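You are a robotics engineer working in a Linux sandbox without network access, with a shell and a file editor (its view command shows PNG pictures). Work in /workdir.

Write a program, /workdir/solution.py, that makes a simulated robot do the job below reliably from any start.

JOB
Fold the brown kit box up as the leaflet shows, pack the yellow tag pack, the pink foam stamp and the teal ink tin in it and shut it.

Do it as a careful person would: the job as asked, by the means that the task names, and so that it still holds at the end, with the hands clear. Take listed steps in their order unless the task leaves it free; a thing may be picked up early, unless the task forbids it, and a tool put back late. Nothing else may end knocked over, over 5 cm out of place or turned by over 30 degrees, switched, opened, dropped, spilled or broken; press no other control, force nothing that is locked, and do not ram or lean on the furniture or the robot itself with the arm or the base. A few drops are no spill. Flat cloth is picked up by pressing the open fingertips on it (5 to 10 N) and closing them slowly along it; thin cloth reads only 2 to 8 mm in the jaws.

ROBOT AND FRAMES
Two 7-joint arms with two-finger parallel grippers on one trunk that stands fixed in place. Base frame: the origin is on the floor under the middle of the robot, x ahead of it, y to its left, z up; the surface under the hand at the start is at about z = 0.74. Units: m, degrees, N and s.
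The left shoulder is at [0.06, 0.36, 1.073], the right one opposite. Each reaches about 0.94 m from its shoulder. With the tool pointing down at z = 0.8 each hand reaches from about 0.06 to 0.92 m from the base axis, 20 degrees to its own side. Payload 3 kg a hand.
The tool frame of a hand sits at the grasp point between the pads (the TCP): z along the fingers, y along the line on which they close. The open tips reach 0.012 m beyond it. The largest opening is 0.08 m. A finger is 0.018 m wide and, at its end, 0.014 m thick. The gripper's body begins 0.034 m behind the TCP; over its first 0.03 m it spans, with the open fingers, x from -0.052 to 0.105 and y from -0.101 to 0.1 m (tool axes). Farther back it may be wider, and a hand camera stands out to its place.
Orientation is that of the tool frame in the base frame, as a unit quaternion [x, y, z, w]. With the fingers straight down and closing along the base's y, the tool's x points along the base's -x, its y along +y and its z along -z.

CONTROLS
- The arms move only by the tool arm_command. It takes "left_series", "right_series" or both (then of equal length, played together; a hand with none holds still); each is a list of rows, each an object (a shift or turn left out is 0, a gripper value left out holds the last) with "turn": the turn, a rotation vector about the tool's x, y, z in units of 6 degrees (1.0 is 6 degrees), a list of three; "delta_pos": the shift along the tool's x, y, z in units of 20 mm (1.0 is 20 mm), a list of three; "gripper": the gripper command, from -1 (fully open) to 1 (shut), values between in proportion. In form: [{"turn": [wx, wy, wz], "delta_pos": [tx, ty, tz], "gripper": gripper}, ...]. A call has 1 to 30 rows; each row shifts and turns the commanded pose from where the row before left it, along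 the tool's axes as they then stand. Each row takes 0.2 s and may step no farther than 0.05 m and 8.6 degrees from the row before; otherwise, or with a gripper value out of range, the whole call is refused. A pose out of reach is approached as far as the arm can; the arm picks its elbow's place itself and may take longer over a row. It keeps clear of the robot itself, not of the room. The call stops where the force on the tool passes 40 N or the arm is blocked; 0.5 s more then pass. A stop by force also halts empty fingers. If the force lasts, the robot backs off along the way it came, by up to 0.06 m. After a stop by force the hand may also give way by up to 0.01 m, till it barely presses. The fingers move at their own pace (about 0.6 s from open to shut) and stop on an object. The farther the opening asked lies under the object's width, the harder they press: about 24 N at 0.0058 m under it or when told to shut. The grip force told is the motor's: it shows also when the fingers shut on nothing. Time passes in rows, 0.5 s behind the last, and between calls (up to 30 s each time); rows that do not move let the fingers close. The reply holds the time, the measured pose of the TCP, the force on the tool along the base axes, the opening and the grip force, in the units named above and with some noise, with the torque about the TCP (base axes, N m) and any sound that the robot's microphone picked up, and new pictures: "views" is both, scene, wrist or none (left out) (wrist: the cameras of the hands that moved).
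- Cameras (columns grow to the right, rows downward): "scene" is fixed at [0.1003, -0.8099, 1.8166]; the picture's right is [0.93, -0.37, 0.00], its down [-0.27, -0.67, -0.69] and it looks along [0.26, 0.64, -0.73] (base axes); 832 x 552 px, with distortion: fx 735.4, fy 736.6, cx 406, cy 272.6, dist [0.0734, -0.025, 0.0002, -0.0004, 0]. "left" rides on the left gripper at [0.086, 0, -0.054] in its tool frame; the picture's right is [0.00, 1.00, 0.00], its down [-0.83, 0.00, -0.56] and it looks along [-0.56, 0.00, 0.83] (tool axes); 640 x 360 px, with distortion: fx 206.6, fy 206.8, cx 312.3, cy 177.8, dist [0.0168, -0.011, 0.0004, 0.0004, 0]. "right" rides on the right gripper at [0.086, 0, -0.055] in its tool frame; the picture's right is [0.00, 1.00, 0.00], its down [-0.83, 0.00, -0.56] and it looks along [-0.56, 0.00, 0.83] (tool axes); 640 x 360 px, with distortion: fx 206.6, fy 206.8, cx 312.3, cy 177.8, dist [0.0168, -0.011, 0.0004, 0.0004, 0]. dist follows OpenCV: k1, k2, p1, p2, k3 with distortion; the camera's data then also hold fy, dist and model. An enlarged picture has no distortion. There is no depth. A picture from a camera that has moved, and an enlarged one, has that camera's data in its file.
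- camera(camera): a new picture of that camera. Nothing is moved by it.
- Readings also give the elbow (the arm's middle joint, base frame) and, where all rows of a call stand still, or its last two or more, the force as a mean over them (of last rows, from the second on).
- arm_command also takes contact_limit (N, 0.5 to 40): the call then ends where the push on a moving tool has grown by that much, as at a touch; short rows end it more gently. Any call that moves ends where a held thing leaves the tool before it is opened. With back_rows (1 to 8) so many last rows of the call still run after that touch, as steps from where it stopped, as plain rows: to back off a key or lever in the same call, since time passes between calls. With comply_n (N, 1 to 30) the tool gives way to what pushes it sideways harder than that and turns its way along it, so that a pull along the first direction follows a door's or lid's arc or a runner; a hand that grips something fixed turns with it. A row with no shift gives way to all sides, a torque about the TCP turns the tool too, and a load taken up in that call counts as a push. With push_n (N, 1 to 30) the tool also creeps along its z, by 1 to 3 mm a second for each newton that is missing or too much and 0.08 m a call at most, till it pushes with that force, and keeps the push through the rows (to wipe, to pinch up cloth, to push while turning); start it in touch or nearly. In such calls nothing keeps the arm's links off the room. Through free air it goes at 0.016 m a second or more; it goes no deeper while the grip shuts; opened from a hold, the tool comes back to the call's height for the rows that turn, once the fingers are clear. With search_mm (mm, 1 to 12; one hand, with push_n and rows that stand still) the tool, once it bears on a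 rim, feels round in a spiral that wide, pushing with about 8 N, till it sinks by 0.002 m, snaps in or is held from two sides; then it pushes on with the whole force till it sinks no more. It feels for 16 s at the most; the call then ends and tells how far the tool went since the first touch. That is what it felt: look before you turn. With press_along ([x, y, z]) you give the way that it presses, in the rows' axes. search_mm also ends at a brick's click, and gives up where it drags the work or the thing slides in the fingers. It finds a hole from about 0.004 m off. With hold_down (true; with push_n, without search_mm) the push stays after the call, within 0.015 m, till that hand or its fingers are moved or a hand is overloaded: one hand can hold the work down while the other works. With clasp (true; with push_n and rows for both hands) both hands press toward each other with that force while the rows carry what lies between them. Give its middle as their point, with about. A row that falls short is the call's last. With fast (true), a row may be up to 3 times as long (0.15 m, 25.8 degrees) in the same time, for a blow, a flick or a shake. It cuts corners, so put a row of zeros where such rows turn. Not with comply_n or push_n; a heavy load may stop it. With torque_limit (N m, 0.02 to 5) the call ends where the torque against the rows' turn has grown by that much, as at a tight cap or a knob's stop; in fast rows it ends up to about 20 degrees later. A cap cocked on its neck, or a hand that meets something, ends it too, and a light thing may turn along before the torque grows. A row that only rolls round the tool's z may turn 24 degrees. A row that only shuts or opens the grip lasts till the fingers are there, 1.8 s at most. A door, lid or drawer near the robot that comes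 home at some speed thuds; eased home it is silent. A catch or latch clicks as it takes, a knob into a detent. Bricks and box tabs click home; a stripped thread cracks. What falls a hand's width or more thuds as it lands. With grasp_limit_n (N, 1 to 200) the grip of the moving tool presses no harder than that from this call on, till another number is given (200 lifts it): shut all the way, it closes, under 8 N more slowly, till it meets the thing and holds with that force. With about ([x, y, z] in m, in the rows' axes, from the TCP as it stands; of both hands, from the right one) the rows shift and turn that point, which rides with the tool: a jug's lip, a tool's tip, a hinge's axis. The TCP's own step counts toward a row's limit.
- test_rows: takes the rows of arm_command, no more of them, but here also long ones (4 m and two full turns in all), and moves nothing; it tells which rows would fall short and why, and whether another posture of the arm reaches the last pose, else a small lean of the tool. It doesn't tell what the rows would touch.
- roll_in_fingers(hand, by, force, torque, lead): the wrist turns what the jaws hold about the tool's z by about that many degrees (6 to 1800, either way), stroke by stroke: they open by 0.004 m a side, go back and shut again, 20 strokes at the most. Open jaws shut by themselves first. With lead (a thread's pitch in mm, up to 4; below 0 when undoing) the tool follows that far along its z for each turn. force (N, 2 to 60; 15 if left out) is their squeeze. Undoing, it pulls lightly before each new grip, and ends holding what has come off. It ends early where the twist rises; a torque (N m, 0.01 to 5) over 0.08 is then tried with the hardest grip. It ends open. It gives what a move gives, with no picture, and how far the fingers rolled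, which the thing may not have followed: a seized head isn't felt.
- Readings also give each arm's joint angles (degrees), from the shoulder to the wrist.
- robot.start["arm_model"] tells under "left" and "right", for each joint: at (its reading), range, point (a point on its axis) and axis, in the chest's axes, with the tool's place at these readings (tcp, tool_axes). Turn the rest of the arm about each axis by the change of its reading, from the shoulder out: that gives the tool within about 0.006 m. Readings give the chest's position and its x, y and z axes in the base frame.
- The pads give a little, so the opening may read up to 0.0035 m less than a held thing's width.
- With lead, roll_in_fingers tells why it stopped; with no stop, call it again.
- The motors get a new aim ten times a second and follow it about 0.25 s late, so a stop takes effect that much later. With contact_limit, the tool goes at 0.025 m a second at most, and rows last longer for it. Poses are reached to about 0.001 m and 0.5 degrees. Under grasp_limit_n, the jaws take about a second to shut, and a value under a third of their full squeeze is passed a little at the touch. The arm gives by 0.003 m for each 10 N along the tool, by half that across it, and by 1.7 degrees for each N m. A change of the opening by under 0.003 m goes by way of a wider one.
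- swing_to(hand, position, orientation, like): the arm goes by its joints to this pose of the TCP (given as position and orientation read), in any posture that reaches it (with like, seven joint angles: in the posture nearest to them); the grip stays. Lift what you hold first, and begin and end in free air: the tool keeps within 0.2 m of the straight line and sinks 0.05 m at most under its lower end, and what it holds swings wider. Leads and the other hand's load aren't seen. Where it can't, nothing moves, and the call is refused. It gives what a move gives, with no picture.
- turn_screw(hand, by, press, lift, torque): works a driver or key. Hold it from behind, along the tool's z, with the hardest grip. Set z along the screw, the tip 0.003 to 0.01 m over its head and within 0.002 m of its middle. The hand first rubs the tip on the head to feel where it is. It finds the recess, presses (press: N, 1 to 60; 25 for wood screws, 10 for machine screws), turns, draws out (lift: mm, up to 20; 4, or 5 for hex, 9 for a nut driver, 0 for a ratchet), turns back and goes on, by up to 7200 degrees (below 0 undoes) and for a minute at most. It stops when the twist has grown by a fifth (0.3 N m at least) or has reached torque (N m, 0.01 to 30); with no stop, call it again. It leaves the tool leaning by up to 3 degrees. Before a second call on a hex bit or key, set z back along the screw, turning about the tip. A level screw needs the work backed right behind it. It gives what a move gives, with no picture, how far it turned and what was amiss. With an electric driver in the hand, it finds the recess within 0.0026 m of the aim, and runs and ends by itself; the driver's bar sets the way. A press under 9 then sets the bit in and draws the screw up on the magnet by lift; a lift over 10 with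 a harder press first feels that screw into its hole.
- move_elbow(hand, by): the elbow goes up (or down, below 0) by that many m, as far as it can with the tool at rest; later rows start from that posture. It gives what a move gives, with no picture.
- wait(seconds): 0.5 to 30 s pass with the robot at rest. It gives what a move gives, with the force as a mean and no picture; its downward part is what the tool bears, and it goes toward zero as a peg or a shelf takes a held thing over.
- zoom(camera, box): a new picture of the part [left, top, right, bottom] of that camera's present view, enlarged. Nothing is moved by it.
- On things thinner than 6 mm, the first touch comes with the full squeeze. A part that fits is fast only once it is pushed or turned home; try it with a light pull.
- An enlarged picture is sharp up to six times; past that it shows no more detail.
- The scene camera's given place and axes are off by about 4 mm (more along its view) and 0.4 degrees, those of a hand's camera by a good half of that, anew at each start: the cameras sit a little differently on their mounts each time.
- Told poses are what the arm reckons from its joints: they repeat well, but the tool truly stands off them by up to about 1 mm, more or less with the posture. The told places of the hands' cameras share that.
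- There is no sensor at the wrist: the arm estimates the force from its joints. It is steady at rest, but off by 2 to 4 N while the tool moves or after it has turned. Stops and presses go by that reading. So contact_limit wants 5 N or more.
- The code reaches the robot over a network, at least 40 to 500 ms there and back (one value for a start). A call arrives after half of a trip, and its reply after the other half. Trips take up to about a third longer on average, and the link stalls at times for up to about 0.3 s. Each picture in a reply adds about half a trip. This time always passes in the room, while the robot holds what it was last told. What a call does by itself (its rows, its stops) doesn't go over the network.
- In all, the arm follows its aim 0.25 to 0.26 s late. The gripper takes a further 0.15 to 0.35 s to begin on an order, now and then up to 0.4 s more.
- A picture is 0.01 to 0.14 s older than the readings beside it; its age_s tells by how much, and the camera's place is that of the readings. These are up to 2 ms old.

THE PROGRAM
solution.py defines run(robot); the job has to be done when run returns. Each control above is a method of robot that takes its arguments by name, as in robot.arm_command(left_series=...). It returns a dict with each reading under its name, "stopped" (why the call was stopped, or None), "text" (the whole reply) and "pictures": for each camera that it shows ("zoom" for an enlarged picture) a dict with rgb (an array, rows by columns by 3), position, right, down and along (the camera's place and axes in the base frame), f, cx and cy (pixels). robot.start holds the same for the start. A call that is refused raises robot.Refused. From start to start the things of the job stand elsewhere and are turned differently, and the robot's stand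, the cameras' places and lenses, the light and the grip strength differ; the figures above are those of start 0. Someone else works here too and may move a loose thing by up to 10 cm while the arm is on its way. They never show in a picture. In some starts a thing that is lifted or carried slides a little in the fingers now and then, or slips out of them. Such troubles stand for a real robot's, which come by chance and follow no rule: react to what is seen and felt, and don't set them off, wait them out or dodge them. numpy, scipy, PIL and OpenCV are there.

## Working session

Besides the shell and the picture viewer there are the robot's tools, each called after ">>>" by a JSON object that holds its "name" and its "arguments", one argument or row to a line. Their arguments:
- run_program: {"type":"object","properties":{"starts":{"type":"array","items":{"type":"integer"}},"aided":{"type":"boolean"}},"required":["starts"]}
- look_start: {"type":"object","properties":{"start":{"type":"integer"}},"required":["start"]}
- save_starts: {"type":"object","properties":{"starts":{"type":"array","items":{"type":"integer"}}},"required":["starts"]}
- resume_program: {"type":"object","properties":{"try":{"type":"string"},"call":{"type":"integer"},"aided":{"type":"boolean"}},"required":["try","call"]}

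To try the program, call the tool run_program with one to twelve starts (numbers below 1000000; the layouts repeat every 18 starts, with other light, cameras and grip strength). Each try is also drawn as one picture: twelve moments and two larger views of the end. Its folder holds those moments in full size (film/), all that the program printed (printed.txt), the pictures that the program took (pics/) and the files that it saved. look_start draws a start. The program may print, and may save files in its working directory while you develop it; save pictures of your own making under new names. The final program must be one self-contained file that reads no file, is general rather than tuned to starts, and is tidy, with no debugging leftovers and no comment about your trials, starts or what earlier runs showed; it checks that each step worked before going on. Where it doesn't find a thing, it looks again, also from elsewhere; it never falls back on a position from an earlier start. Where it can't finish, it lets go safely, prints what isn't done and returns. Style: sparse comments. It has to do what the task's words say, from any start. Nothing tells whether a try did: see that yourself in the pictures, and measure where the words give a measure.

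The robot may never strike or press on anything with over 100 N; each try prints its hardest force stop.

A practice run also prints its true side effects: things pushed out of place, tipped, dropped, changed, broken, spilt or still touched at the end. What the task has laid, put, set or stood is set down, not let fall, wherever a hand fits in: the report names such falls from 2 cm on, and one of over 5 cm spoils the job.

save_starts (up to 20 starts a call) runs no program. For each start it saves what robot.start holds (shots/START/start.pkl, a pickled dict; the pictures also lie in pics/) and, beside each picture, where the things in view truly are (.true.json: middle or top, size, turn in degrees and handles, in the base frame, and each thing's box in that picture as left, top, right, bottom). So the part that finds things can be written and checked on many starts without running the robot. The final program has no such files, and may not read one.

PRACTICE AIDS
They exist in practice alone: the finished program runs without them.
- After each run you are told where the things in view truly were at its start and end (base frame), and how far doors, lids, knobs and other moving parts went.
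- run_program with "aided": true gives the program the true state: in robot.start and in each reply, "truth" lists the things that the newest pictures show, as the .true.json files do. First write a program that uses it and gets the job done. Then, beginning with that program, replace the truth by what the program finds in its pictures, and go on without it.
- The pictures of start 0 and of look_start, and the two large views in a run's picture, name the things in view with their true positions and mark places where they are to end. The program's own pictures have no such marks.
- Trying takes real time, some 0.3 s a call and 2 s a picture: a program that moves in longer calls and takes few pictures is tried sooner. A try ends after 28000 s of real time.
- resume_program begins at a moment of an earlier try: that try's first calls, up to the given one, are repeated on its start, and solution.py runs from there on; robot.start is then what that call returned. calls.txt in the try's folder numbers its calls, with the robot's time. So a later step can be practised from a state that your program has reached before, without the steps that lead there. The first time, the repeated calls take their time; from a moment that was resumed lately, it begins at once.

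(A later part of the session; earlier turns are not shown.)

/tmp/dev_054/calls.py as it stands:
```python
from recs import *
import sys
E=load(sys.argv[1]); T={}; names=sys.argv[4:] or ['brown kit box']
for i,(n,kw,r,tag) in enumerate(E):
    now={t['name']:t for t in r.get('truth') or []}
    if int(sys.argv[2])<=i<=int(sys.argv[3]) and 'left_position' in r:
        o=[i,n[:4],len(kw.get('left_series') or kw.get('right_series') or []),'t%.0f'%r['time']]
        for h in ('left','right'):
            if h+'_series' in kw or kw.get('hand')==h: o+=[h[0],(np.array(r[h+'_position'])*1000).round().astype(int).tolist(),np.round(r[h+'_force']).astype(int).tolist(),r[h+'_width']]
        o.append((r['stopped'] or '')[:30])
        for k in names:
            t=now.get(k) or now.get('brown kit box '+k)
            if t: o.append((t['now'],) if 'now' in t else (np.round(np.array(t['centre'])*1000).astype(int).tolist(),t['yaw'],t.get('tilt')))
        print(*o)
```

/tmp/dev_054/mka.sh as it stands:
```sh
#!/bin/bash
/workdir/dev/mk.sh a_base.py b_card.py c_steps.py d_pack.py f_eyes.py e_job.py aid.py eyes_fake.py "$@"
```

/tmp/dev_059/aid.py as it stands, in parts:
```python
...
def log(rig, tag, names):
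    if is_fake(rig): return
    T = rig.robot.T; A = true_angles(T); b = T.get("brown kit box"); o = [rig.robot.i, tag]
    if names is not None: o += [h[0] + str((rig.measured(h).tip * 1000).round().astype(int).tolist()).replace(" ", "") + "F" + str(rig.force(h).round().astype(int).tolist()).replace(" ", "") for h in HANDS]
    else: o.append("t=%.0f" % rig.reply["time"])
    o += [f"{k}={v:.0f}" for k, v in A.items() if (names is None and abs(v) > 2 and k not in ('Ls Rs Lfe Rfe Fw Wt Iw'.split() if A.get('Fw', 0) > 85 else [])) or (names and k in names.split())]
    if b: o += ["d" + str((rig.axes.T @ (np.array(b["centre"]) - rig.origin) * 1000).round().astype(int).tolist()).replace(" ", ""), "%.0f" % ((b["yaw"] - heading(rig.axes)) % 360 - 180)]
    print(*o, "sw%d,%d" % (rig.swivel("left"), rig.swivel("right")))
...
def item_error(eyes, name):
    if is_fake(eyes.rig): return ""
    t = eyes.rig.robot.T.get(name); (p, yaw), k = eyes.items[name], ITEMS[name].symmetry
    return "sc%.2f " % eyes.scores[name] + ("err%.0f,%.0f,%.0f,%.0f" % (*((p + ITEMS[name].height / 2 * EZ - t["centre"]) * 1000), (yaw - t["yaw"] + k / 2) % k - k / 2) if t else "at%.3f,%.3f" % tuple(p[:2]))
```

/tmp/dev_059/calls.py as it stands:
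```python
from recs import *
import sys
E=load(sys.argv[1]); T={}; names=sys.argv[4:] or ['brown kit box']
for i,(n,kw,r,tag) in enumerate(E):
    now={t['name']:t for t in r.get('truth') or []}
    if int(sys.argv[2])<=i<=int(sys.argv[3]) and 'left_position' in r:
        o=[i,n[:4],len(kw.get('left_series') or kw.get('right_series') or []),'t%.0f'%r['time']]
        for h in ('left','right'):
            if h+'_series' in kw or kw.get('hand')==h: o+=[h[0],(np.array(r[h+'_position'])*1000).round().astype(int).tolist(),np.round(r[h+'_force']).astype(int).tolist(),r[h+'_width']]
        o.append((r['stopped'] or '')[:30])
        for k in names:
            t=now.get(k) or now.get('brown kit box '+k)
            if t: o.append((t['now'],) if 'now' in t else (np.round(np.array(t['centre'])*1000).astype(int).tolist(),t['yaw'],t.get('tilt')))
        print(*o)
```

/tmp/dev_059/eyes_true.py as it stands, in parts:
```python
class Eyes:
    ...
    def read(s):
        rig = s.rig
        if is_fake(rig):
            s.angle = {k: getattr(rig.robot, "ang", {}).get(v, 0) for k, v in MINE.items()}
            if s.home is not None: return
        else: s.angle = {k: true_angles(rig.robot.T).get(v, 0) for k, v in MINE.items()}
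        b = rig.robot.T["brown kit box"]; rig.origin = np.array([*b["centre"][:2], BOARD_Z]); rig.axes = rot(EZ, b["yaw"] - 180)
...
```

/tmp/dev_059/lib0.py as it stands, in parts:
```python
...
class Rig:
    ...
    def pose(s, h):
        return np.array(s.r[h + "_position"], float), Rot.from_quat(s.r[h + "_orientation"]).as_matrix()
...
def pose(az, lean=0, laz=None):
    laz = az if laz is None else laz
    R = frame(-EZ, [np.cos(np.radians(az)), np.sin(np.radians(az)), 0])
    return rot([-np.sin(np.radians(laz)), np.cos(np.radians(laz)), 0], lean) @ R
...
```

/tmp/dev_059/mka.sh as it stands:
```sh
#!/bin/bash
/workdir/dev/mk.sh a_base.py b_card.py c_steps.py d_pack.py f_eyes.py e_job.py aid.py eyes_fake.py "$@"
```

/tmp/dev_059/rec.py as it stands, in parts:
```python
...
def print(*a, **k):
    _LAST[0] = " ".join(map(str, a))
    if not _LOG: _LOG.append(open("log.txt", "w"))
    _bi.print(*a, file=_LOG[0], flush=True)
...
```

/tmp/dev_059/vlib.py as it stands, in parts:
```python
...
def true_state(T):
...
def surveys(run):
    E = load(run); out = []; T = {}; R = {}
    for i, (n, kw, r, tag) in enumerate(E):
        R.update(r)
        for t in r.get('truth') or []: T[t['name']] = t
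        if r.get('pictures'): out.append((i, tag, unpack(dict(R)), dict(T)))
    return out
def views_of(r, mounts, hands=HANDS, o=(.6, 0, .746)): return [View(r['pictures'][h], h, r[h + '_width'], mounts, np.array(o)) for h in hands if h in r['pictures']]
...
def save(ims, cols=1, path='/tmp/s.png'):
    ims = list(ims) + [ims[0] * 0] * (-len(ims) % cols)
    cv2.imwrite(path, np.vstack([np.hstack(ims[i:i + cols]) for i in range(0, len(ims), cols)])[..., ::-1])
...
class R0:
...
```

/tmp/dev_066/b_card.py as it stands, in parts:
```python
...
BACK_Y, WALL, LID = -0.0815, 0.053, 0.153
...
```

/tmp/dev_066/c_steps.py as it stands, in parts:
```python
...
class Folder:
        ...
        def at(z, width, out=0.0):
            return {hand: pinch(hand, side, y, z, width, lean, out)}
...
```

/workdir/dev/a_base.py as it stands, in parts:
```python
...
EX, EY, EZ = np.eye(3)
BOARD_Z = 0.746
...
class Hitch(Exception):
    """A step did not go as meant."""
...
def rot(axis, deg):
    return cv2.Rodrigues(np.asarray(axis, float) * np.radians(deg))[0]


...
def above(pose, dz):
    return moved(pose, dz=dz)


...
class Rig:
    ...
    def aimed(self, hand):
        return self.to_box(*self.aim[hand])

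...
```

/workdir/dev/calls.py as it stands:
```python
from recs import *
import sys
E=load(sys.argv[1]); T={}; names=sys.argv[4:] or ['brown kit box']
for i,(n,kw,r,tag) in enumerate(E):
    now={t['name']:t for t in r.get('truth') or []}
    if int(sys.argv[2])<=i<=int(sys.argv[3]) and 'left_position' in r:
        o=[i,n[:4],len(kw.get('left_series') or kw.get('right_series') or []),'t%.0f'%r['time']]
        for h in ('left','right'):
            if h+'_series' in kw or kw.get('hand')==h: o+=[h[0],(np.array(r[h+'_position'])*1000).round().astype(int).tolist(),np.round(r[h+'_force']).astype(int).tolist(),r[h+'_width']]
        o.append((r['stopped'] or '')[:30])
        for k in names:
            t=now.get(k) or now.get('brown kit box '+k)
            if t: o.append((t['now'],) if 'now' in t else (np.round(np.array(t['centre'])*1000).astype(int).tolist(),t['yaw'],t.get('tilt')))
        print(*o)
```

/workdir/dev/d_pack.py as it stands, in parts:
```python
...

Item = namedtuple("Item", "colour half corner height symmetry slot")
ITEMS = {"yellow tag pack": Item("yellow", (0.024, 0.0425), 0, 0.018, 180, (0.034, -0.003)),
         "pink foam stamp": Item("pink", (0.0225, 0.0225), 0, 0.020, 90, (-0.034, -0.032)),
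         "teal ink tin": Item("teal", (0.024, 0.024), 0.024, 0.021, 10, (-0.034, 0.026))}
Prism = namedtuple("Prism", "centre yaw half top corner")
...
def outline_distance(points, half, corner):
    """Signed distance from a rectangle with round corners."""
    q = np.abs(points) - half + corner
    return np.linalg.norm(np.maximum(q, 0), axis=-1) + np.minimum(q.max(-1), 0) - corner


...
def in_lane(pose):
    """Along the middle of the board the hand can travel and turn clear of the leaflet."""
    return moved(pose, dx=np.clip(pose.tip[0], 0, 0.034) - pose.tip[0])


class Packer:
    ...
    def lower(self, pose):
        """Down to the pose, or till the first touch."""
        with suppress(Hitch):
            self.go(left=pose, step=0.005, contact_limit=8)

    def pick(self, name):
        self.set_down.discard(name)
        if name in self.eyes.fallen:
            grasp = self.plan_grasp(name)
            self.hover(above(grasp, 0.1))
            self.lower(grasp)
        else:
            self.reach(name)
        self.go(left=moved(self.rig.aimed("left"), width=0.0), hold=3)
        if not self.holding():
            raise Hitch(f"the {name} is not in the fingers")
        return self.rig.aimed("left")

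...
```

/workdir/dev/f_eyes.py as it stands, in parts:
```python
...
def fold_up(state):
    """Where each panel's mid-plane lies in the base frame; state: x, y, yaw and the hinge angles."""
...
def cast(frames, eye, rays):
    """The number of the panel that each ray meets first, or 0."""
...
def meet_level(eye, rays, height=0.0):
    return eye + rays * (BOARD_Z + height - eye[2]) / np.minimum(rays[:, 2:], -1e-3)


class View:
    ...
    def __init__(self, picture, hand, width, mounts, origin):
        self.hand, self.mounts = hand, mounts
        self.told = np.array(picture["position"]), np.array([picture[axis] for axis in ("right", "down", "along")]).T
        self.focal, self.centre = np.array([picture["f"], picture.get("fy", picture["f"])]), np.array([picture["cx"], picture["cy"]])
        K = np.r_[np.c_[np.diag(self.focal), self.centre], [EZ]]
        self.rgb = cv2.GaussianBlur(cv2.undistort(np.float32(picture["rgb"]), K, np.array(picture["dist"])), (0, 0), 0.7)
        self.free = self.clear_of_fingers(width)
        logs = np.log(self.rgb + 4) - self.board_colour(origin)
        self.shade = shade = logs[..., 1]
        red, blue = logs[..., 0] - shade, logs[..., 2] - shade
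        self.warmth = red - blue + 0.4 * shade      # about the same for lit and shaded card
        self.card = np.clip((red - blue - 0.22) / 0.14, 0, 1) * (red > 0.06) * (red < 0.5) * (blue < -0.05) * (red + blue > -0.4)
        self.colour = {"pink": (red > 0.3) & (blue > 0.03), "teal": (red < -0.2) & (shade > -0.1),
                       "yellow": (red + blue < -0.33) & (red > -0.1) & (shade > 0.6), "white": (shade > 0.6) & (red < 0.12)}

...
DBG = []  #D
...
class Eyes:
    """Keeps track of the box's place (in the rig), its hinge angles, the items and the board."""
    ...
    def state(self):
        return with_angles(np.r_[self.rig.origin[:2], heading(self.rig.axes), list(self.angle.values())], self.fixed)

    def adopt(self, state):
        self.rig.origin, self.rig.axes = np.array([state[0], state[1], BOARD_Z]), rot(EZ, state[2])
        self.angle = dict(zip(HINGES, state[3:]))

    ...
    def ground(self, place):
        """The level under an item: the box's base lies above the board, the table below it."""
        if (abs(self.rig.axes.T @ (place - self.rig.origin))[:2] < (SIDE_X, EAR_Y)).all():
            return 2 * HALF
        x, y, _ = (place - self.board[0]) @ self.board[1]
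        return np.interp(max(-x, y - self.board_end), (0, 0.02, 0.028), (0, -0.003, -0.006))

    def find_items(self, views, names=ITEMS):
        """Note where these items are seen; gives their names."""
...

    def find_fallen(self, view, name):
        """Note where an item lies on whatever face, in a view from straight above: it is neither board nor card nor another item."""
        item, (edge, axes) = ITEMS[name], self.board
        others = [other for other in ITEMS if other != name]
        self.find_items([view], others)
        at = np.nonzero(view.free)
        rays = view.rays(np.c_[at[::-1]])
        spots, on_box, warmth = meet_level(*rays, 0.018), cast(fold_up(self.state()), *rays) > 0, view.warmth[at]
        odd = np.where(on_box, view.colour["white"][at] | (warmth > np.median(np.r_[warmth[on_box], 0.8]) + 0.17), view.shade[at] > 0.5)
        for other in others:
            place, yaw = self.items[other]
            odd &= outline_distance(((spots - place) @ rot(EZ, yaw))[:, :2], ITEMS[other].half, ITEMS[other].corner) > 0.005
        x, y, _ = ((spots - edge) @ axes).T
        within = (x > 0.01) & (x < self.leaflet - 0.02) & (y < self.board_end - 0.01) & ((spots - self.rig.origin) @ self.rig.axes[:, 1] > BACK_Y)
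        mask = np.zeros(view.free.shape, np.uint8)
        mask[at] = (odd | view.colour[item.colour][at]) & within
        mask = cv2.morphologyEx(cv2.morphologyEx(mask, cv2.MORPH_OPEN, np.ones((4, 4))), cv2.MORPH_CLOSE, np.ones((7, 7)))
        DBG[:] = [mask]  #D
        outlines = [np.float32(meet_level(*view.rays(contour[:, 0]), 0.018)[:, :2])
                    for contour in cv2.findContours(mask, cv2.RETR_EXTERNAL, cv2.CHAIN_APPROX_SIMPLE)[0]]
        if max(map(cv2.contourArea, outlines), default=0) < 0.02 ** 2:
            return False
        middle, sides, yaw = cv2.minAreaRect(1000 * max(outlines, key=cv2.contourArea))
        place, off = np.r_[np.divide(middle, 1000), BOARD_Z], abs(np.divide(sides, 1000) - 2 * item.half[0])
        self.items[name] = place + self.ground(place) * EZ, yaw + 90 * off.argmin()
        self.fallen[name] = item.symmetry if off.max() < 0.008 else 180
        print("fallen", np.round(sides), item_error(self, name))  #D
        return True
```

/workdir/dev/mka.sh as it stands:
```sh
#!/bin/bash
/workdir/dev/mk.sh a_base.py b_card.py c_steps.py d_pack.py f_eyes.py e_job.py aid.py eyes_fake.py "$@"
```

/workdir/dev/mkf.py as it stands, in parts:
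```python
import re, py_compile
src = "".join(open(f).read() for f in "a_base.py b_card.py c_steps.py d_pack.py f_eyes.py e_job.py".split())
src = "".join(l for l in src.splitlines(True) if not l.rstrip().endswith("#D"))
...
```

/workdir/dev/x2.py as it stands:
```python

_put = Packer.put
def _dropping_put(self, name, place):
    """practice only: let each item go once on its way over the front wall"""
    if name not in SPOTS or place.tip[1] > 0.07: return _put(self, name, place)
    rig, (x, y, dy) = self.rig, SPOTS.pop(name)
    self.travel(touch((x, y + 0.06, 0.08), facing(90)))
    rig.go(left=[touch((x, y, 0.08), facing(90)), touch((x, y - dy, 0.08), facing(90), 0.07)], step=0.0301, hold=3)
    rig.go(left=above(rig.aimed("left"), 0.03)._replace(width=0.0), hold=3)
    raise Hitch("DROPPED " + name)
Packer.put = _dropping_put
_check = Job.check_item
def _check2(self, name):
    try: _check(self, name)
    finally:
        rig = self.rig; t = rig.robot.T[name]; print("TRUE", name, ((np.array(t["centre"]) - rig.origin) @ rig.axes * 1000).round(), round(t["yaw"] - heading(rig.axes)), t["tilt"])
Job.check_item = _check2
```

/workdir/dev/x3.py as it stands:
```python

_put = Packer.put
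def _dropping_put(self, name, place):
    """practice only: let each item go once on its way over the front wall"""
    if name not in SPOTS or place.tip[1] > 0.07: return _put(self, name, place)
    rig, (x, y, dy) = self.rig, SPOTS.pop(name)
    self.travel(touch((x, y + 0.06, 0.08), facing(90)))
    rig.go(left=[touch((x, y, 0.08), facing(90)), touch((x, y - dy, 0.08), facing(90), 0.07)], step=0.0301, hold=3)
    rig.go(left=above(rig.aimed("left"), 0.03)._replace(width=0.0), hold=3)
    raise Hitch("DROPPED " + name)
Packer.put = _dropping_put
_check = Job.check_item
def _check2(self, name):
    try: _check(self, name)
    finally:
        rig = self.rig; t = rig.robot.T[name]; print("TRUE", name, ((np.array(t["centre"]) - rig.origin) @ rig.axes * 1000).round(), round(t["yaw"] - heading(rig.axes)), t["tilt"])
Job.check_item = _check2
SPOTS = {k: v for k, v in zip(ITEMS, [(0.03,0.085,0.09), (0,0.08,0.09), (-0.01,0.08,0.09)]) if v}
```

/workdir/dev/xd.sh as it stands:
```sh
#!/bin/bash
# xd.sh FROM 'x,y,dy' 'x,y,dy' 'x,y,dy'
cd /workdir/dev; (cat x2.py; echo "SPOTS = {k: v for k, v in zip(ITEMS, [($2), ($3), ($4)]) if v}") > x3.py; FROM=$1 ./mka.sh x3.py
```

>>> {"name": "resume_program", "arguments": {
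  "try": "062_start57",
  "call": 244,
  "aided": true
}}

```text
start 57: the program ran to its end; ended at 1056 s after 468 calls; force stops 0; side effects: kit stamp was dropped, not set down; pink foam stamp was let fall 5 cm into its place; picture: runs/067_start57/film.png
truly, at the start (base frame, m): brown kit box middle [0.609, -0.033, 0.747], turned -177.0 degrees; yellow tag pack middle [0.66, 0.284, 0.755], turned 99.0 degrees; brown kit box inside top [0.609, -0.035, 0.749], turned -177.0 degrees; pink foam stamp middle [0.553, 0.217, 0.756], turned -99.0 degrees; teal ink tin middle [0.542, 0.294, 0.756], turned -83.0 degrees; brown kit box right side middle [0.491, -0.039, 0.747], turned to 0.0 degrees (shut 90.0, open 0.0); brown kit box right front ear middle [0.486, 0.068, 0.747], turned to -0.0 degrees (shut 90.0, open 0.0); brown kit box right back ear middle [0.496, -0.147, 0.747], turned to 0.0 degrees (shut 90.0, open 0.0); brown kit box front wall middle [0.604, 0.075, 0.747], turned to -0.0 degrees (shut 90.0, open 0.0); brown kit box back wall middle [0.614, -0.142, 0.747], turned to -0.0 degrees (shut 90.0, open 0.0); brown kit box wall top middle [0.602, 0.105, 0.747], turned to -0.0 degrees (shut 90.0, open 0.0); brown kit box inner wall middle [0.601, 0.134, 0.747], turned to -0.0 degrees (shut 90.0, open 0.0); brown kit box right lid wing middle [0.512, -0.253, 0.747], turned to 0.0 degrees (shut 90.0, open 0.0); black work board middle [0.7, -0.051, 0.743], turned -87.0 degrees; brown kit box left side middle [0.727, -0.028, 0.747], turned to 0.0 degrees (shut 90.0, open 0.0); brown kit box lid middle [0.619, -0.244, 0.747], turned to 0.0 degrees (shut 90.0, open 0.0)
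truly, at the end (base frame, m): brown kit box middle [0.576, -0.155, 0.747], turned -171.0 degrees; yellow tag pack middle [0.605, -0.121, 0.758], turned 9.0 degrees; brown kit box inside top [0.576, -0.157, 0.749], turned -171.0 degrees; pink foam stamp middle [0.551, -0.124, 0.759], turned -77.0 degrees; teal ink tin middle [0.539, 0.099, 0.756], turned -101.0 degrees; brown kit box lid flap middle [0.611, -0.368, 0.903], turned to 92.0 degrees (shut 90.0, open 0.0); brown kit box wall top middle [0.563, -0.078, 0.801], turned to 85.5 degrees (shut 90.0, open 0.0); brown kit box front wall middle [0.562, -0.075, 0.774], turned to 89.5 degrees (shut 90.0, open 0.0); brown kit box inner wall middle [0.563, -0.082, 0.775], turned to 93.7 degrees (shut 90.0, open 0.0); brown kit box lid middle [0.605, -0.331, 0.834], turned to 9.0 degrees (shut 90.0, open 0.0); brown kit box right lid wing middle [0.506, -0.338, 0.848], turned to 54.9 degrees (shut 90.0, open 0.0); brown kit box left lid wing middle [0.701, -0.306, 0.847], turned to 53.4 degrees (shut 90.0, open 0.0); black work board middle [0.7, -0.051, 0.743], turned -87.0 degrees; brown kit box left side middle [0.666, -0.14, 0.774], turned to 89.8 degrees (shut 90.0, open 0.0); brown kit box right side middle [0.485, -0.17, 0.774], turned to 90.3 degrees (shut 90.0, open 0.0); brown kit box back wall middle [0.592, -0.257, 0.763], turned to 36.4 degrees (shut 90.0, open 0.0)
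truly, parts that move: brown kit box right side turns from 90 (shut) to 0 (open) degrees: 0 at the start, 0 to 90.3 on the way, 90.3 at the end; brown kit box right front ear turns from 90 (shut) to 0 (open) degrees: -0 at the start, -0 to 89.6 on the way, 89.6 at the end; brown kit box right back ear turns from 90 (shut) to 0 (open) degrees: 0 at the start, 0 to 91.5 on the way, 90.8 at the end; brown kit box front wall turns from 90 (shut) to 0 (open) degrees: -0 at the start, -0 to 89.6 on the way, 89.5 at the end; brown kit box back wall turns from 90 (shut) to 0 (open) degrees: -0 at the start, -0 to 41.7 on the way, 36.4 at the end; brown kit box wall top turns from 90 (shut) to 0 (open) degrees: -0 at the start, -0 to 87.9 on the way, 85.5 at the end; brown kit box inner wall turns from 90 (shut) to 0 (open) degrees: -0 at the start, -0 to 94.5 on the way, 93.7 at the end; brown kit box right lid wing turns from 90 (shut) to 0 (open) degrees: 0 at the start, 0 to 55 on the way, 54.9 at the end
replaying 242 calls
END Giving up: the teal ink tin is not in the box. Not done: packing, shutting the lid. pack> call 710 Ls=90 Rs=90 Lfe=90 Rfe=90 Fw=90 Wt=86 Iw=94 Lbe=90 Rbe=91 Bw=36 Lid=9 Lw=53 Rw=55 Fl=92 box=[0.576, -0.155] yaw=-171.0
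```

```bash
cd /workdir/dev; cat > tl.sh <<'EOF'
#!/bin/bash
d=$(ls -d /workdir/runs/* | tail -1); echo $d; sed -n '/live from/,$p' $d/log.txt | grep -vE "^(elbow|low|again|item)|^[0-9]+ (up|squeezed|58|rel|followed|tuck|77|home|== pack)" | sed -E 's/ \(the readings.*//; s/; the commanded.*//' | cut -c1-130
EOF
chmod +x tl.sh; ./tl.sh
```

```text
/workdir/runs/067_start57
---- live from call 243
244 == back wall sup0.71 err-0.8,1.1,-0.0 Fl:92~98 t=435 Lbe=91 Rbe=92 Bw=42 Lid=11 Lw=54 Rw=55 Fl=92 d[1,-1,1] -0 sw0,39
plan yellow tag pack room 9 az -177 [0.121 0.355 0.006] [0. 0.]
plan yellow tag pack room 9 az -174 [0.119 0.353 0.006] [0. 0.]
pack: stopped in row 4 (left hand): the held thing left the tool
TRUE yellow tag pack [120. 354.   9.] 96 0
plan yellow tag pack room 9 az -177 [0.121 0.354 0.006] [0. 0.]
plan yellow tag pack room 9 az -174 [0.118 0.352 0.006] [0. 0.]
TRUE yellow tag pack [34. -4. 12.] 0 0
plan pink foam stamp room 9 az 76 [0.009 0.295 0.006] [0. 0.]
plan pink foam stamp room 9 az 78 [0.009 0.296 0.006] [0. 0.]
pack: DROPPED pink foam stamp
TRUE pink foam stamp [-18.  35.  13.] -88 0
plan pink foam stamp room -4 az -179 [-0.018  0.034  0.009] [0. 0.]
plan pink foam stamp room -4 az -177 [-0.02   0.034  0.009] [0. 0.]
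pack: stopped in row 5 (left hand): the force on the tool changed by as much as was asked
fallen [46. 46.] sc0.42 err-0,-0,0,-0
fallen [45. 45.] sc0.42 err-0,1,0,0
fallen [45. 45.] sc0.42 err-0,0,0,0
TRUE pink foam stamp [-18.  36.  13.] -88 0
plan pink foam stamp room -2 az -178 [-0.018  0.036  0.009] [0. 0.]
pack: the pink foam stamp is not in the fingers
fallen [45. 46.] sc0.12 err0,-1,0,-0
fallen [45. 45.] sc0.12 err-0,-0,0,0
fallen [45. 45.] sc0.12 err-0,-0,0,1
TRUE pink foam stamp [-19.  36.  13.] -88 0
plan pink foam stamp room -2 az -177 [-0.019  0.036  0.009] [0. 0.]
pack: the pink foam stamp is not in the fingers
fallen [46. 46.] sc0.18 err-0,-0,0,-1
fallen [46. 45.] sc0.18 err0,1,0,-1
fallen [46. 45.] sc0.18 err0,1,0,-1
TRUE pink foam stamp [-18.  35.  13.] -87 0
plan pink foam stamp room -2 az -178 [-0.018  0.036  0.009] [0. 0.]
pack: the pink foam stamp is not in the fingers
fallen [46. 46.] sc0.37 err-1,-1,0,-0
fallen [46. 45.] sc0.37 err-0,0,0,-1
fallen [45. 45.] sc0.37 err-1,-0,0,-0
TRUE pink foam stamp [-18.  36.  13.] -87 0
plan pink foam stamp room -2 az -178 [-0.018  0.036  0.009] [0. 0.]
pack: the pink foam stamp is not in the fingers
fallen [45. 45.] sc0.09 err-1,-1,0,-1
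fallen [46. 45.] sc0.09 err-0,0,0,-0
fallen [46. 45.] sc0.09 err-1,0,0,-0
TRUE pink foam stamp [-18.  37.  13.] -88 0
plan pink foam stamp room -1 az -178 [-0.019  0.037  0.009] [0. 0.]
pack: the pink foam stamp is not in the fingers
fallen [45. 46.] sc0.38 err-1,0,0,-1
fallen [46. 45.] sc0.38 err-0,1,0,-0
fallen [46. 45.] sc0.38 err-0,1,0,-0
TRUE pink foam stamp [-18.  36.  13.] -88 0
plan pink foam stamp room -1 az -178 [-0.018  0.037  0.009] [0. 0.]
pack: the pink foam stamp is not in the fingers
fallen [45. 46.] sc0.35 err-0,-1,0,-0
fallen [45. 45.] sc0.35 err-0,-0,0,-0
fallen [46. 45.] sc0.35 err-0,-0,0,-0
TRUE pink foam stamp [-19.  37.  13.] -88 0
plan teal ink tin room 9 az 95 [0.009 0.464 0.006] [0. 0.]
plan teal ink tin room 9 az 95 [0.008 0.464 0.006] [0. 0.]
pack: DROPPED teal ink tin
fallen [53. 55.] sc0.66 err-1,-7,-20,2
fallen [53. 55.] sc0.66 err0,-0,-20,-1
fallen [55. 53.] sc0.66 err0,-0,-20,-5
TRUE teal ink tin [-13.  37.  33.] -82 0
plan teal ink tin room -1 az 114 [-0.013  0.037  0.009] [0. 0.]
fallen [107.  14.] sc0.00 err82,-180,0,-4
fallen [ 60. 181.] sc0.00 err-19,-189,0,-4
fallen [109.   9.] sc0.00 err93,-183,0,-4
TRUE teal ink tin [-10. 268.  10.] -106 0
plan teal ink tin room 2 az -179 [0.067 0.078 0.012] [0. 0.]
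pack: the teal ink tin is not in the fingers
fallen [110.  12.] sc0.00 err81,-179,0,-3
fallen [177.  60.] sc0.00 err-11,-169,0,3
fallen [116.   9.] sc0.00 err93,-186,3,-2
TRUE teal ink tin [ -8. 267.  10.] -106 0
plan teal ink tin room 2 az -178 [0.067 0.073 0.015] [0. 0.]
pack: the teal ink tin is not in the fingers
fallen [114.  15.] sc0.00 err83,-181,0,-2
fallen [220.  63.] sc0.00 err11,-172,0,4
fallen [119.   9.] sc0.00 err80,-191,3,-2
TRUE teal ink tin [ -3. 272.  10.] -108 0
plan teal ink tin room 0 az -180 [0.054 0.074 0.015] [ 0. -8.]
pack: the teal ink tin is not in the fingers
fallen [111.   9.] sc0.00 err81,-189,0,-1
fallen [221.  57.] sc0.00 err11,-183,0,2
fallen [123.   7.] sc0.00 err79,-193,3,-1
TRUE teal ink tin [  0. 276.  10.] -109 0
plan teal ink tin room 0 az 180 [0.052 0.075 0.015] [ 0. -8.]
pack: the teal ink tin is not in the fingers
fallen [109.   8.] sc0.00 err83,-190,0,-1
fallen [  9. 111.] sc0.00 err-87,-319,0,4
fallen [165.   8.] sc0.00 err77,-181,0,-1
TRUE teal ink tin [ -2. 278.  10.] -108 0
plan teal ink tin room -4 az -180 [0.051 0.089 0.012] [ 0. -8.]
pack: the teal ink tin is not in the fingers
MISS 658 left [ 0.1 -0.7  3.6] [-1. -1. -2.]
fallen [107.   8.] sc0.00 err81,-178,0,-1
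fallen [  9. 106.] sc0.00 err-88,-313,0,4
fallen [163.   8.] sc0.00 err71,-170,0,-0
TRUE teal ink tin [  2. 267.  10.] -109 0
plan teal ink tin room -4 az -180 [0.048 0.089 0.012] [ 0. -8.]
pack: the teal ink tin is not in the fingers
fallen [104.   8.] sc0.00 err80,-165,0,0
fallen [ 9. 96.] sc0.00 err-88,-309,0,4
fallen [50. 50.] sc0.00 err-0,1,0,-1
fallen [50. 50.] sc0.00 err0,1,0,0
fallen [50. 50.] sc0.00 err0,1,0,-4
TRUE teal ink tin [  6. 256.  10.] -110 0
Giving up: the teal ink tin is not in the box. Not done: packing, shutting the lid.
```

```bash
cd /workdir/dev; cat > ff.py <<'EOF'
"""ff.py RUN:call:item ... : the fallen-item finder on recorded pictures"""
from vlib import *
ims = []
for a in sys.argv[1:]:
    run, c, k = a.split(':'); name = [n for n in ITEMS if n.startswith(k)][0]
    i, tag, r, T = [s for s in surveys(run) if s[0] >= int(c) and 'left' in s[2]['pictures']][0]; st = true_state(T)
    rig = R0(); E = Eyes(rig); E.adopt(st); E.fixed = {}
    b = T['black work board']; A = rot(EZ, b['yaw'] + 90); E.board, E.leaflet, E.board_end = (np.r_[b['centre'][:2], .746] - .27 * A[:, 0], A), .36, .55
    E.items = {n: (np.r_[T[n]['centre'][:2], .746], T[n]['yaw']) for n in ITEMS}
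    rig.robot = type('R', (), dict(T=T))(); E.scores = dict.fromkeys(ITEMS, 0)
    v = views_of(r, E.mounts, ('left',), o=rig.origin)[0]; print(i, E.find_fallen(v, name))
    w = cv2.applyColorMap(np.uint8(np.clip((v.warmth - .5) / .7 * 255, 0, 255)), cv2.COLORMAP_TURBO)[..., ::-1]
    im = np.uint8(np.clip(v.rgb * 1.4, 0, 255)); cv2.drawContours(im, cv2.findContours(DBG[0], 0, 1)[0], -1, (0, 255, 0), 1)
    ims += [im[:260, 110:530], w[:260, 110:530]]
save(ims, 4 if len(ims) > 4 else 2)
EOF
grep -n "== pack" ../runs/067_start57/log.txt | cut -c1-60 | sed -n 9,14p; python3 calls.py 067_start57 420 500 camera 2>&1 | head -30 | cut -c1-100
```

```text
144:477 == pack sup0.83 err-0.9,0.9,-0.2 Fl:92~97 t=743 Lbe=
153:500 == pack sup0.81 err-0.5,1.5,-0.2 Fl:92~97 t=771 Lbe=
164:528 == pack sup0.83 err-0.8,1.2,-0.2  t=806 Lbe=91 Rbe=9
171:555 == pack sup0.75 err-0.8,1.3,-0.2  t=847 Lbe=91 Rbe=9
179:576 == pack sup0.83 err-1.4,1.1,-0.1 Fl:92~97 t=877 Lbe=
188:601 == pack sup0.80 err-0.9,0.8,-0.3  t=911 Lbe=91 Rbe=9
420 arm_ 1 t676 l [548, -22, 918] [-4, 5, -1] 0.08 
421 arm_ 1 t677 l [548, -22, 918] [-4, 5, -1] 0.08 
422 arm_ 4 t679 l [566, -131, 886] [-4, 6, 0] 0.08 
424 arm_ 1 t680 l [566, -131, 886] [-5, 5, -1] 0.08 
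425 arm_ 1 t681 l [566, -131, 886] [-4, 6, 0] 0.08 
426 arm_ 3 t682 l [550, -170, 887] [-4, 7, 0] 0.08 
428 arm_ 1 t683 l [550, -170, 887] [-4, 6, 0] 0.08 
429 arm_ 1 t684 l [550, -170, 887] [-4, 6, 0] 0.08 
430 arm_ 2 t685 l [552, -170, 887] [-4, 6, 0] 0.08 
432 arm_ 1 t687 l [552, -170, 887] [-4, 6, 0] 0.08 
433 arm_ 1 t688 l [568, -169, 887] [-4, 6, 0] 0.08 
434 arm_ 1 t689 l [569, -168, 888] [-5, 7, -1] 0.063 
435 swin 0 t692 l [564, -98, 898] [-1, 1, 1] 0.063 
436 arm_ 3 t693 l [545, -99, 868] [-1, 0, 2] 0.063 
437 arm_ 20 t696 l [545, -100, 815] [0, 0, 1] 0.063 stopped in row 13 (left hand):
438 arm_ 4 t698 l [545, -99, 815] [0, 0, 2] 0.0 
439 arm_ 1 t699 l [546, -98, 843] [1, 0, -2] 0.0 r [578, -433, 959] [0, 1, 0] 0.08 
440 arm_ 13 t702 l [548, -23, 917] [-3, 6, -4] 0.0795 r [580, -434, 958] [0, 1, -1] 0.08 
443 arm_ 1 t705 l [548, -23, 917] [-3, 6, -4] 0.0795 
444 arm_ 1 t706 l [548, -23, 917] [-4, 6, -4] 0.0795 
445 arm_ 5 t708 l [570, -161, 887] [-3, 6, -3] 0.0795 
447 arm_ 1 t709 l [570, -161, 887] [-2, 7, -2] 0.0795 
448 arm_ 1 t710 l [570, -161, 887] [-2, 7, -3] 0.0795 
449 arm_ 3 t711 l [554, -201, 886] [-3, 6, -3] 0.0795 
451 arm_ 1 t712 l [554, -200, 887] [-2, 6, -3] 0.0795 
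452 arm_ 1 t713 l [554, -200, 886] [-2, 6, -3] 0.0795 
453 arm_ 2 t714 l [556, -202, 887] [-3, 7, -2] 0.0795 
455 arm_ 1 t715 l [556, -201, 887] [-2, 7, -2] 0.0795 
456 arm_ 1 t716 l [573, -199, 887] [-3, 5, -3] 0.0795 
457 arm_ 1 t718 l [574, -200, 889] [-4, 6, -2] 0.0625 
```

```bash
cd /workdir/dev; OMP_NUM_THREADS=1 python3 ff.py 067_start57:503:teal 067_start57:507:teal
```

```text
fallen [146.  99.] sc0.00 err166,-432,0,2
506 True
fallen [192. 249.] sc0.00 err17,-94,0,2
508 True
```

View /tmp/s.png

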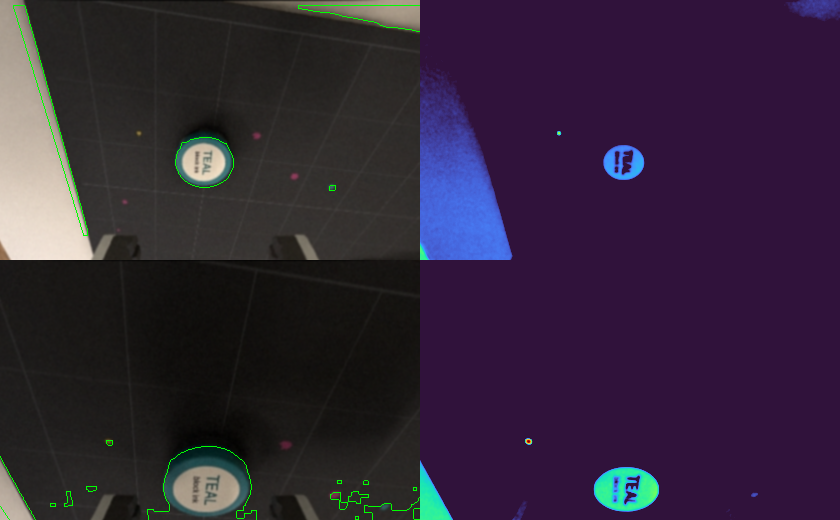

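```bash
cd /workdir/dev; grep -n -B3 "fallen \[107.  14" ../runs/067_start57/log.txt | cut -c1-100; sed -i 's/- .27 \* A\[:, 0\], A), .36, .55/- .25 * A[:, 0], A), .33, .45/' ff.py;  OMP_NUM_THREADS=1 python3 - <<'EOF'
from vlib import *
print([(s[0]) for s in surveys('067_start57') if 528<s[0]<580])
EOF
OMP_NUM_THREADS=1 python3 ff.py 067_start57:546:teal 067_start57:549:teal
```

```text
163-TRUE teal ink tin [-13.  37.  33.] -82 0
164-528 == pack sup0.83 err-0.8,1.2,-0.2  t=806 Lbe=91 Rbe=91 Bw=39 Lid=10 Lw=53 Rw=55 Fl=92 d[1,-1,
165-plan teal ink tin room -1 az 114 [-0.013  0.037  0.009] [0. 0.]
166:fallen [107.  14.] sc0.00 err82,-180,0,-4
[545, 546, 549, 552, 555, 566, 567, 570, 573, 576]
fallen [111.  14.] sc0.00 err86,-182,0,-4
549 True
fallen [111.  14.] sc0.00 err86,-182,0,-4
549 True
```

View /tmp/s.png

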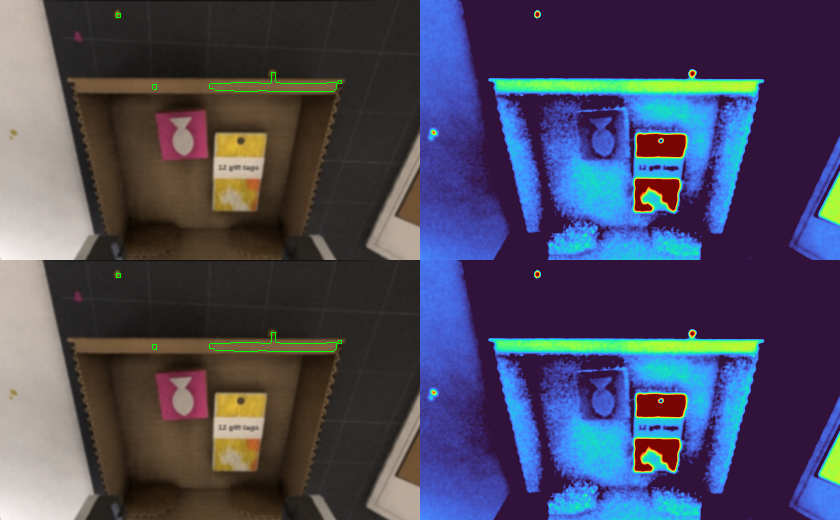

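```bash
cd /workdir/dev; cat > sub.py <<'EOF'
def sub(f, a, b):
    s = open(f).read(); assert s.count(a) == 1, (f, a, s.count(a)); open(f, "w").write(s.replace(a, b))
EOF
python3 - <<'EOF'
from sub import sub
sub("f_eyes.py", '''        self.warmth = red - blue + 0.4 * shade      # about the same for lit and shaded card
''', '')
sub("f_eyes.py", '''(shade > -0.1),
''', '''(shade > -0.1), "wood": red - blue > 0.55,
''')
s = open("f_eyes.py").read(); a = s.index("    def find_fallen")
open("f_eyes.py", "w").write(s[:a] + '''    def find_fallen(self, view, name):
        """Note where an item lies on whatever face, by its outline in a view from straight above."""
        item, (edge, axes), at = ITEMS[name], self.board, np.nonzero(view.free)
        rays, shade = view.rays(np.c_[at[::-1]]), view.shade[at]
        spots, on_box = meet_level(*rays, item.height), cast(fold_up(self.state()), *rays) > 0
        plain = view.colour[item.plain][at] & (shade > np.median(np.r_[shade[on_box], 0.5]))
        others = [other for other in ITEMS if other != name]
        self.find_items([view], others)
        for other in others:
            place, yaw = self.items[other]
            plain &= outline_distance(((spots - place) @ rot(EZ, yaw))[:, :2], ITEMS[other].half, ITEMS[other].corner) > 0.005
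        x, y, _ = ((spots - edge) @ axes).T
        on_board = (x > 0.01) & (x < self.leaflet - 0.02) & (y < self.board_end - 0.01) & ((spots - self.rig.origin) @ axes[:, 1] > BACK_Y)
        mask = np.zeros(view.free.shape, np.uint8)
        mask[at] = (plain | view.colour[item.colour][at]) & on_board
        mask = cv2.morphologyEx(cv2.morphologyEx(mask, cv2.MORPH_OPEN, np.ones((3, 3))), cv2.MORPH_CLOSE, np.ones((7, 7)))
        DBG[:] = [mask]  #D
        boxes = [cv2.minAreaRect(np.float32(1000 * meet_level(*view.rays(contour[:, 0]), item.height)[:, :2]))
                 for contour in cv2.findContours(mask, cv2.RETR_EXTERNAL, cv2.CHAIN_APPROX_SIMPLE)[0]]
        boxes = [box for box in boxes if min(box[1]) > 12 and 35 < max(box[1]) < 120]
        if not boxes:
            return False
        middle, sides, yaw = max(boxes, key=lambda box: np.prod(box[1]))
        place, off = np.r_[np.divide(middle, 1000), BOARD_Z], abs(np.divide(sides, 1000) - 2 * item.half[0])
        self.items[name] = place + self.ground(place) * EZ, yaw + 90 * off.argmin()
        self.fallen[name] = item.symmetry if off.max() < 0.008 else 180
        print("fallen", np.round(sides), item_error(self, name))  #D
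        return True
''')
sub("d_pack.py", '''"colour half corner height symmetry slot")''', '''"colour plain half corner height symmetry slot")        # plain: the colour of its other faces''')
sub("d_pack.py", 'Item("yellow", ', 'Item("yellow", "white", ')
sub("d_pack.py", 'Item("pink", ', 'Item("pink", "wood", ')
sub("d_pack.py", 'Item("teal", ', 'Item("teal", "white", ')
sub("d_pack.py", "np.clip(pose.tip[0], 0, 0.034)", "np.clip(pose.tip[0], -0.034, 0.034)")
sub("d_pack.py", '''            self.lower(grasp)
        else:''', '''            self.lower(grasp)
            if self.rig.aimed("left").tip[2] > 0.048:
                raise Hitch(f"the fingers do not fit round the {name}")
        else:''')
sub("ff.py", "(v.warmth - .5) / .7", "v.colour[ITEMS[name].plain] * (v.shade + .1) / 1.2")
EOF
OMP_NUM_THREADS=1 python3 ff.py 067_start57:546:teal 067_start57:524:teal 067_start57:700:teal 067_start57:546:pink 063_start57:315:pink 063_start57:315:yel 065_start57:313:teal 063_start57:315:teal
```

```text
549 False
fallen [52. 53.] sc0.00 err2,-1,-20,-1
525 True
fallen [49. 49.] sc0.00 err1,-0,0,-2
700 True
fallen [45. 45.] sc0.00 err1,-1,0,-0
549 True
fallen [44. 43.] sc0.00 err0,-2,0,0
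315 True
fallen [76. 36.] sc0.00 err19,-16,-27,90
315 True
fallen [48. 31.] sc0.00 err-0,-26,-14,-1
313 True
fallen [46. 47.] sc0.00 err1,-3,0,-3
315 True
```

View /tmp/s.png

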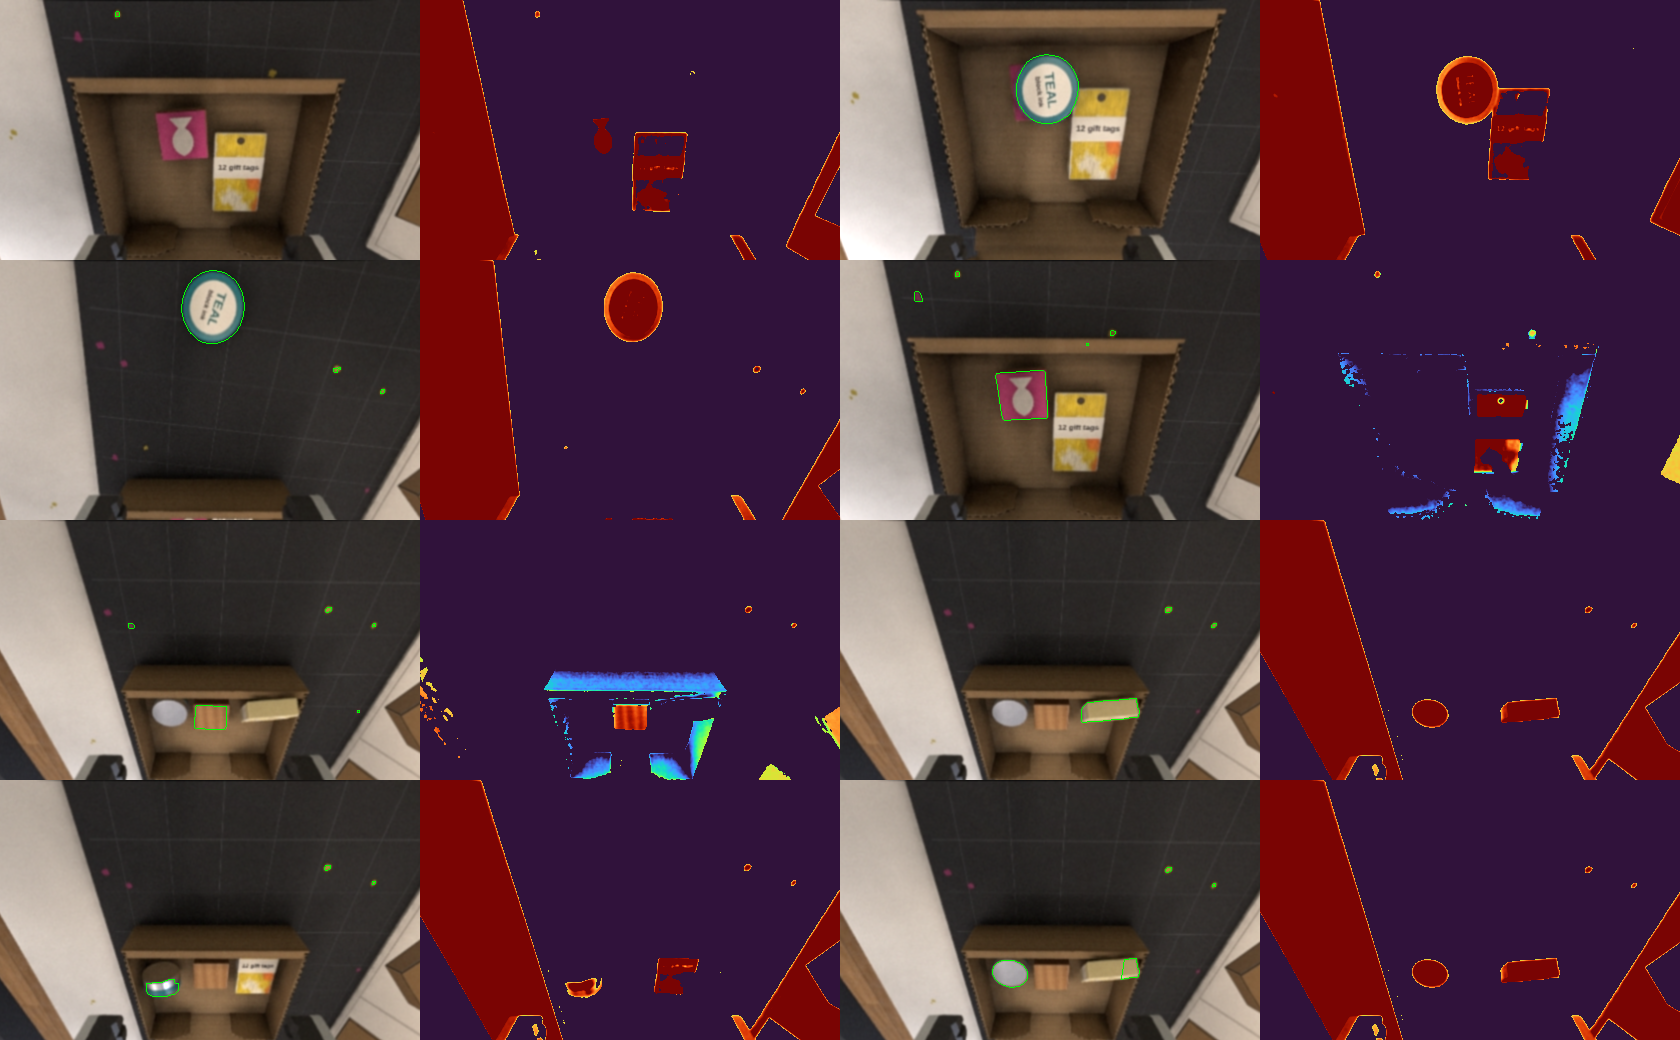

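```bash
cd /workdir/dev; sed -i 's/|== pack)/|== pack)|^fallen.*x/' tl.sh; ./xd.sh 062_start59 '0.034,0.088,0.09' '-0.02,0.088,0.09' '-0.02,0.09,0.09' && echo ok
```

```text
ok
```

>>> {"name": "resume_program", "arguments": {
  "try": "062_start59",
  "call": 252,
  "aided": true
}}

```text
start 59: the program ran to its end; ended at 1015 s after 397 calls; force stops 0; side effects: none; picture: runs/068_start59/film.png
truly, at the start (base frame, m): brown kit box middle [0.581, -0.086, 0.747], turned -174.0 degrees; yellow tag pack middle [0.633, 0.232, 0.755], turned 80.0 degrees; brown kit box inside top [0.581, -0.088, 0.749], turned -174.0 degrees; pink foam stamp middle [0.498, 0.208, 0.756], turned 28.0 degrees; teal ink tin middle [0.476, 0.356, 0.754], turned -83.0 degrees; brown kit box right side middle [0.463, -0.098, 0.747], turned to 0.0 degrees (shut 90.0, open 0.0); brown kit box right front ear middle [0.452, 0.009, 0.747], turned to -0.0 degrees (shut 90.0, open 0.0); brown kit box right back ear middle [0.475, -0.205, 0.747], turned to 0.0 degrees (shut 90.0, open 0.0); brown kit box front wall middle [0.569, 0.022, 0.747], turned to -0.0 degrees (shut 90.0, open 0.0); brown kit box wall top middle [0.566, 0.051, 0.747], turned to -0.0 degrees (shut 90.0, open 0.0); brown kit box back wall middle [0.592, -0.194, 0.747], turned to -0.0 degrees (shut 90.0, open 0.0); brown kit box inner wall middle [0.563, 0.081, 0.747], turned to 0.0 degrees (shut 90.0, open 0.0); black work board middle [0.673, -0.098, 0.743], turned -84.0 degrees; brown kit box left side middle [0.698, -0.073, 0.747], turned to 0.0 degrees (shut 90.0, open 0.0); brown kit box left front ear middle [0.687, 0.033, 0.747], turned to -0.0 degrees (shut 90.0, open 0.0);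 brown kit box right lid wing middle [0.497, -0.311, 0.747], turned to 0.0 degrees (shut 90.0, open 0.0)
truly, at the end (base frame, m): brown kit box middle [0.552, -0.073, 0.747], turned -176.0 degrees; brown kit box wall top middle [0.546, 0.005, 0.801], turned to 83.6 degrees (shut 90.0, open 0.0); brown kit box front wall middle [0.546, 0.009, 0.774], turned to 89.5 degrees (shut 90.0, open 0.0); brown kit box inner wall middle [0.547, 0.001, 0.775], turned to 95.6 degrees (shut 90.0, open 0.0); brown kit box lid middle [0.552, -0.078, 0.797], turned to 91.8 degrees (shut 90.0, open 0.0); brown kit box right lid wing middle [0.465, -0.081, 0.777], turned to 88.1 degrees (shut 90.0, open 0.0); brown kit box right side middle [0.461, -0.08, 0.774], turned to 89.9 degrees (shut 90.0, open 0.0); brown kit box left side middle [0.643, -0.067, 0.774], turned to 89.7 degrees (shut 90.0, open 0.0); brown kit box back wall middle [0.558, -0.154, 0.774], turned to 90.5 degrees (shut 90.0, open 0.0); black work board middle [0.673, -0.098, 0.743], turned -84.0 degrees; leaflet middle [0.844, -0.08, 0.879], turned -84.0 degrees
truly, parts that move: brown kit box right side turns from 90 (shut) to 0 (open) degrees: 0 at the start, -4.6 to 149.5 on the way, 89.9 at the end; brown kit box right front ear turns from 90 (shut) to 0 (open) degrees: -0 at the start, -39.1 to 151.1 on the way, 89.6 at the end; brown kit box right back ear turns from 90 (shut) to 0 (open) degrees: 0 at the start, -39 to 157.9 on the way, 91.2 at the end; brown kit box front wall turns from 90 (shut) to 0 (open) degrees: -0 at the start, -0 to 90.6 on the way, 89.5 at the end; brown kit box wall top turns from 90 (shut) to 0 (open) degrees: -0 at the start, -0.1 to 97.6 on the way, 83.6 at the end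; brown kit box back wall turns from 90 (shut) to 0 (open) degrees: -0 at the start, -5.3 to 90.5 on the way, 90.5 at the end; brown kit box inner wall turns from 90 (shut) to 0 (open) degrees: 0 at the start, 0 to 110.6 on the way, 95.6 at the end; brown kit box left side turns from 90 (shut) to 0 (open) degrees: 0 at the start, 0 to 146.1 on the way, 89.7 at the end
replaying 250 calls
END The box is folded, packed and shut. shut> call 647 Ls=90 Rs=90 Lfe=90 Rfe=90 Fw=90 Wt=84 Iw=96 Lbe=91 Rbe=91 Bw=88 Lid=92 Lw=88 Rw=88 Fl=92 box=[0.552, -0.073] yaw=-176.0
```

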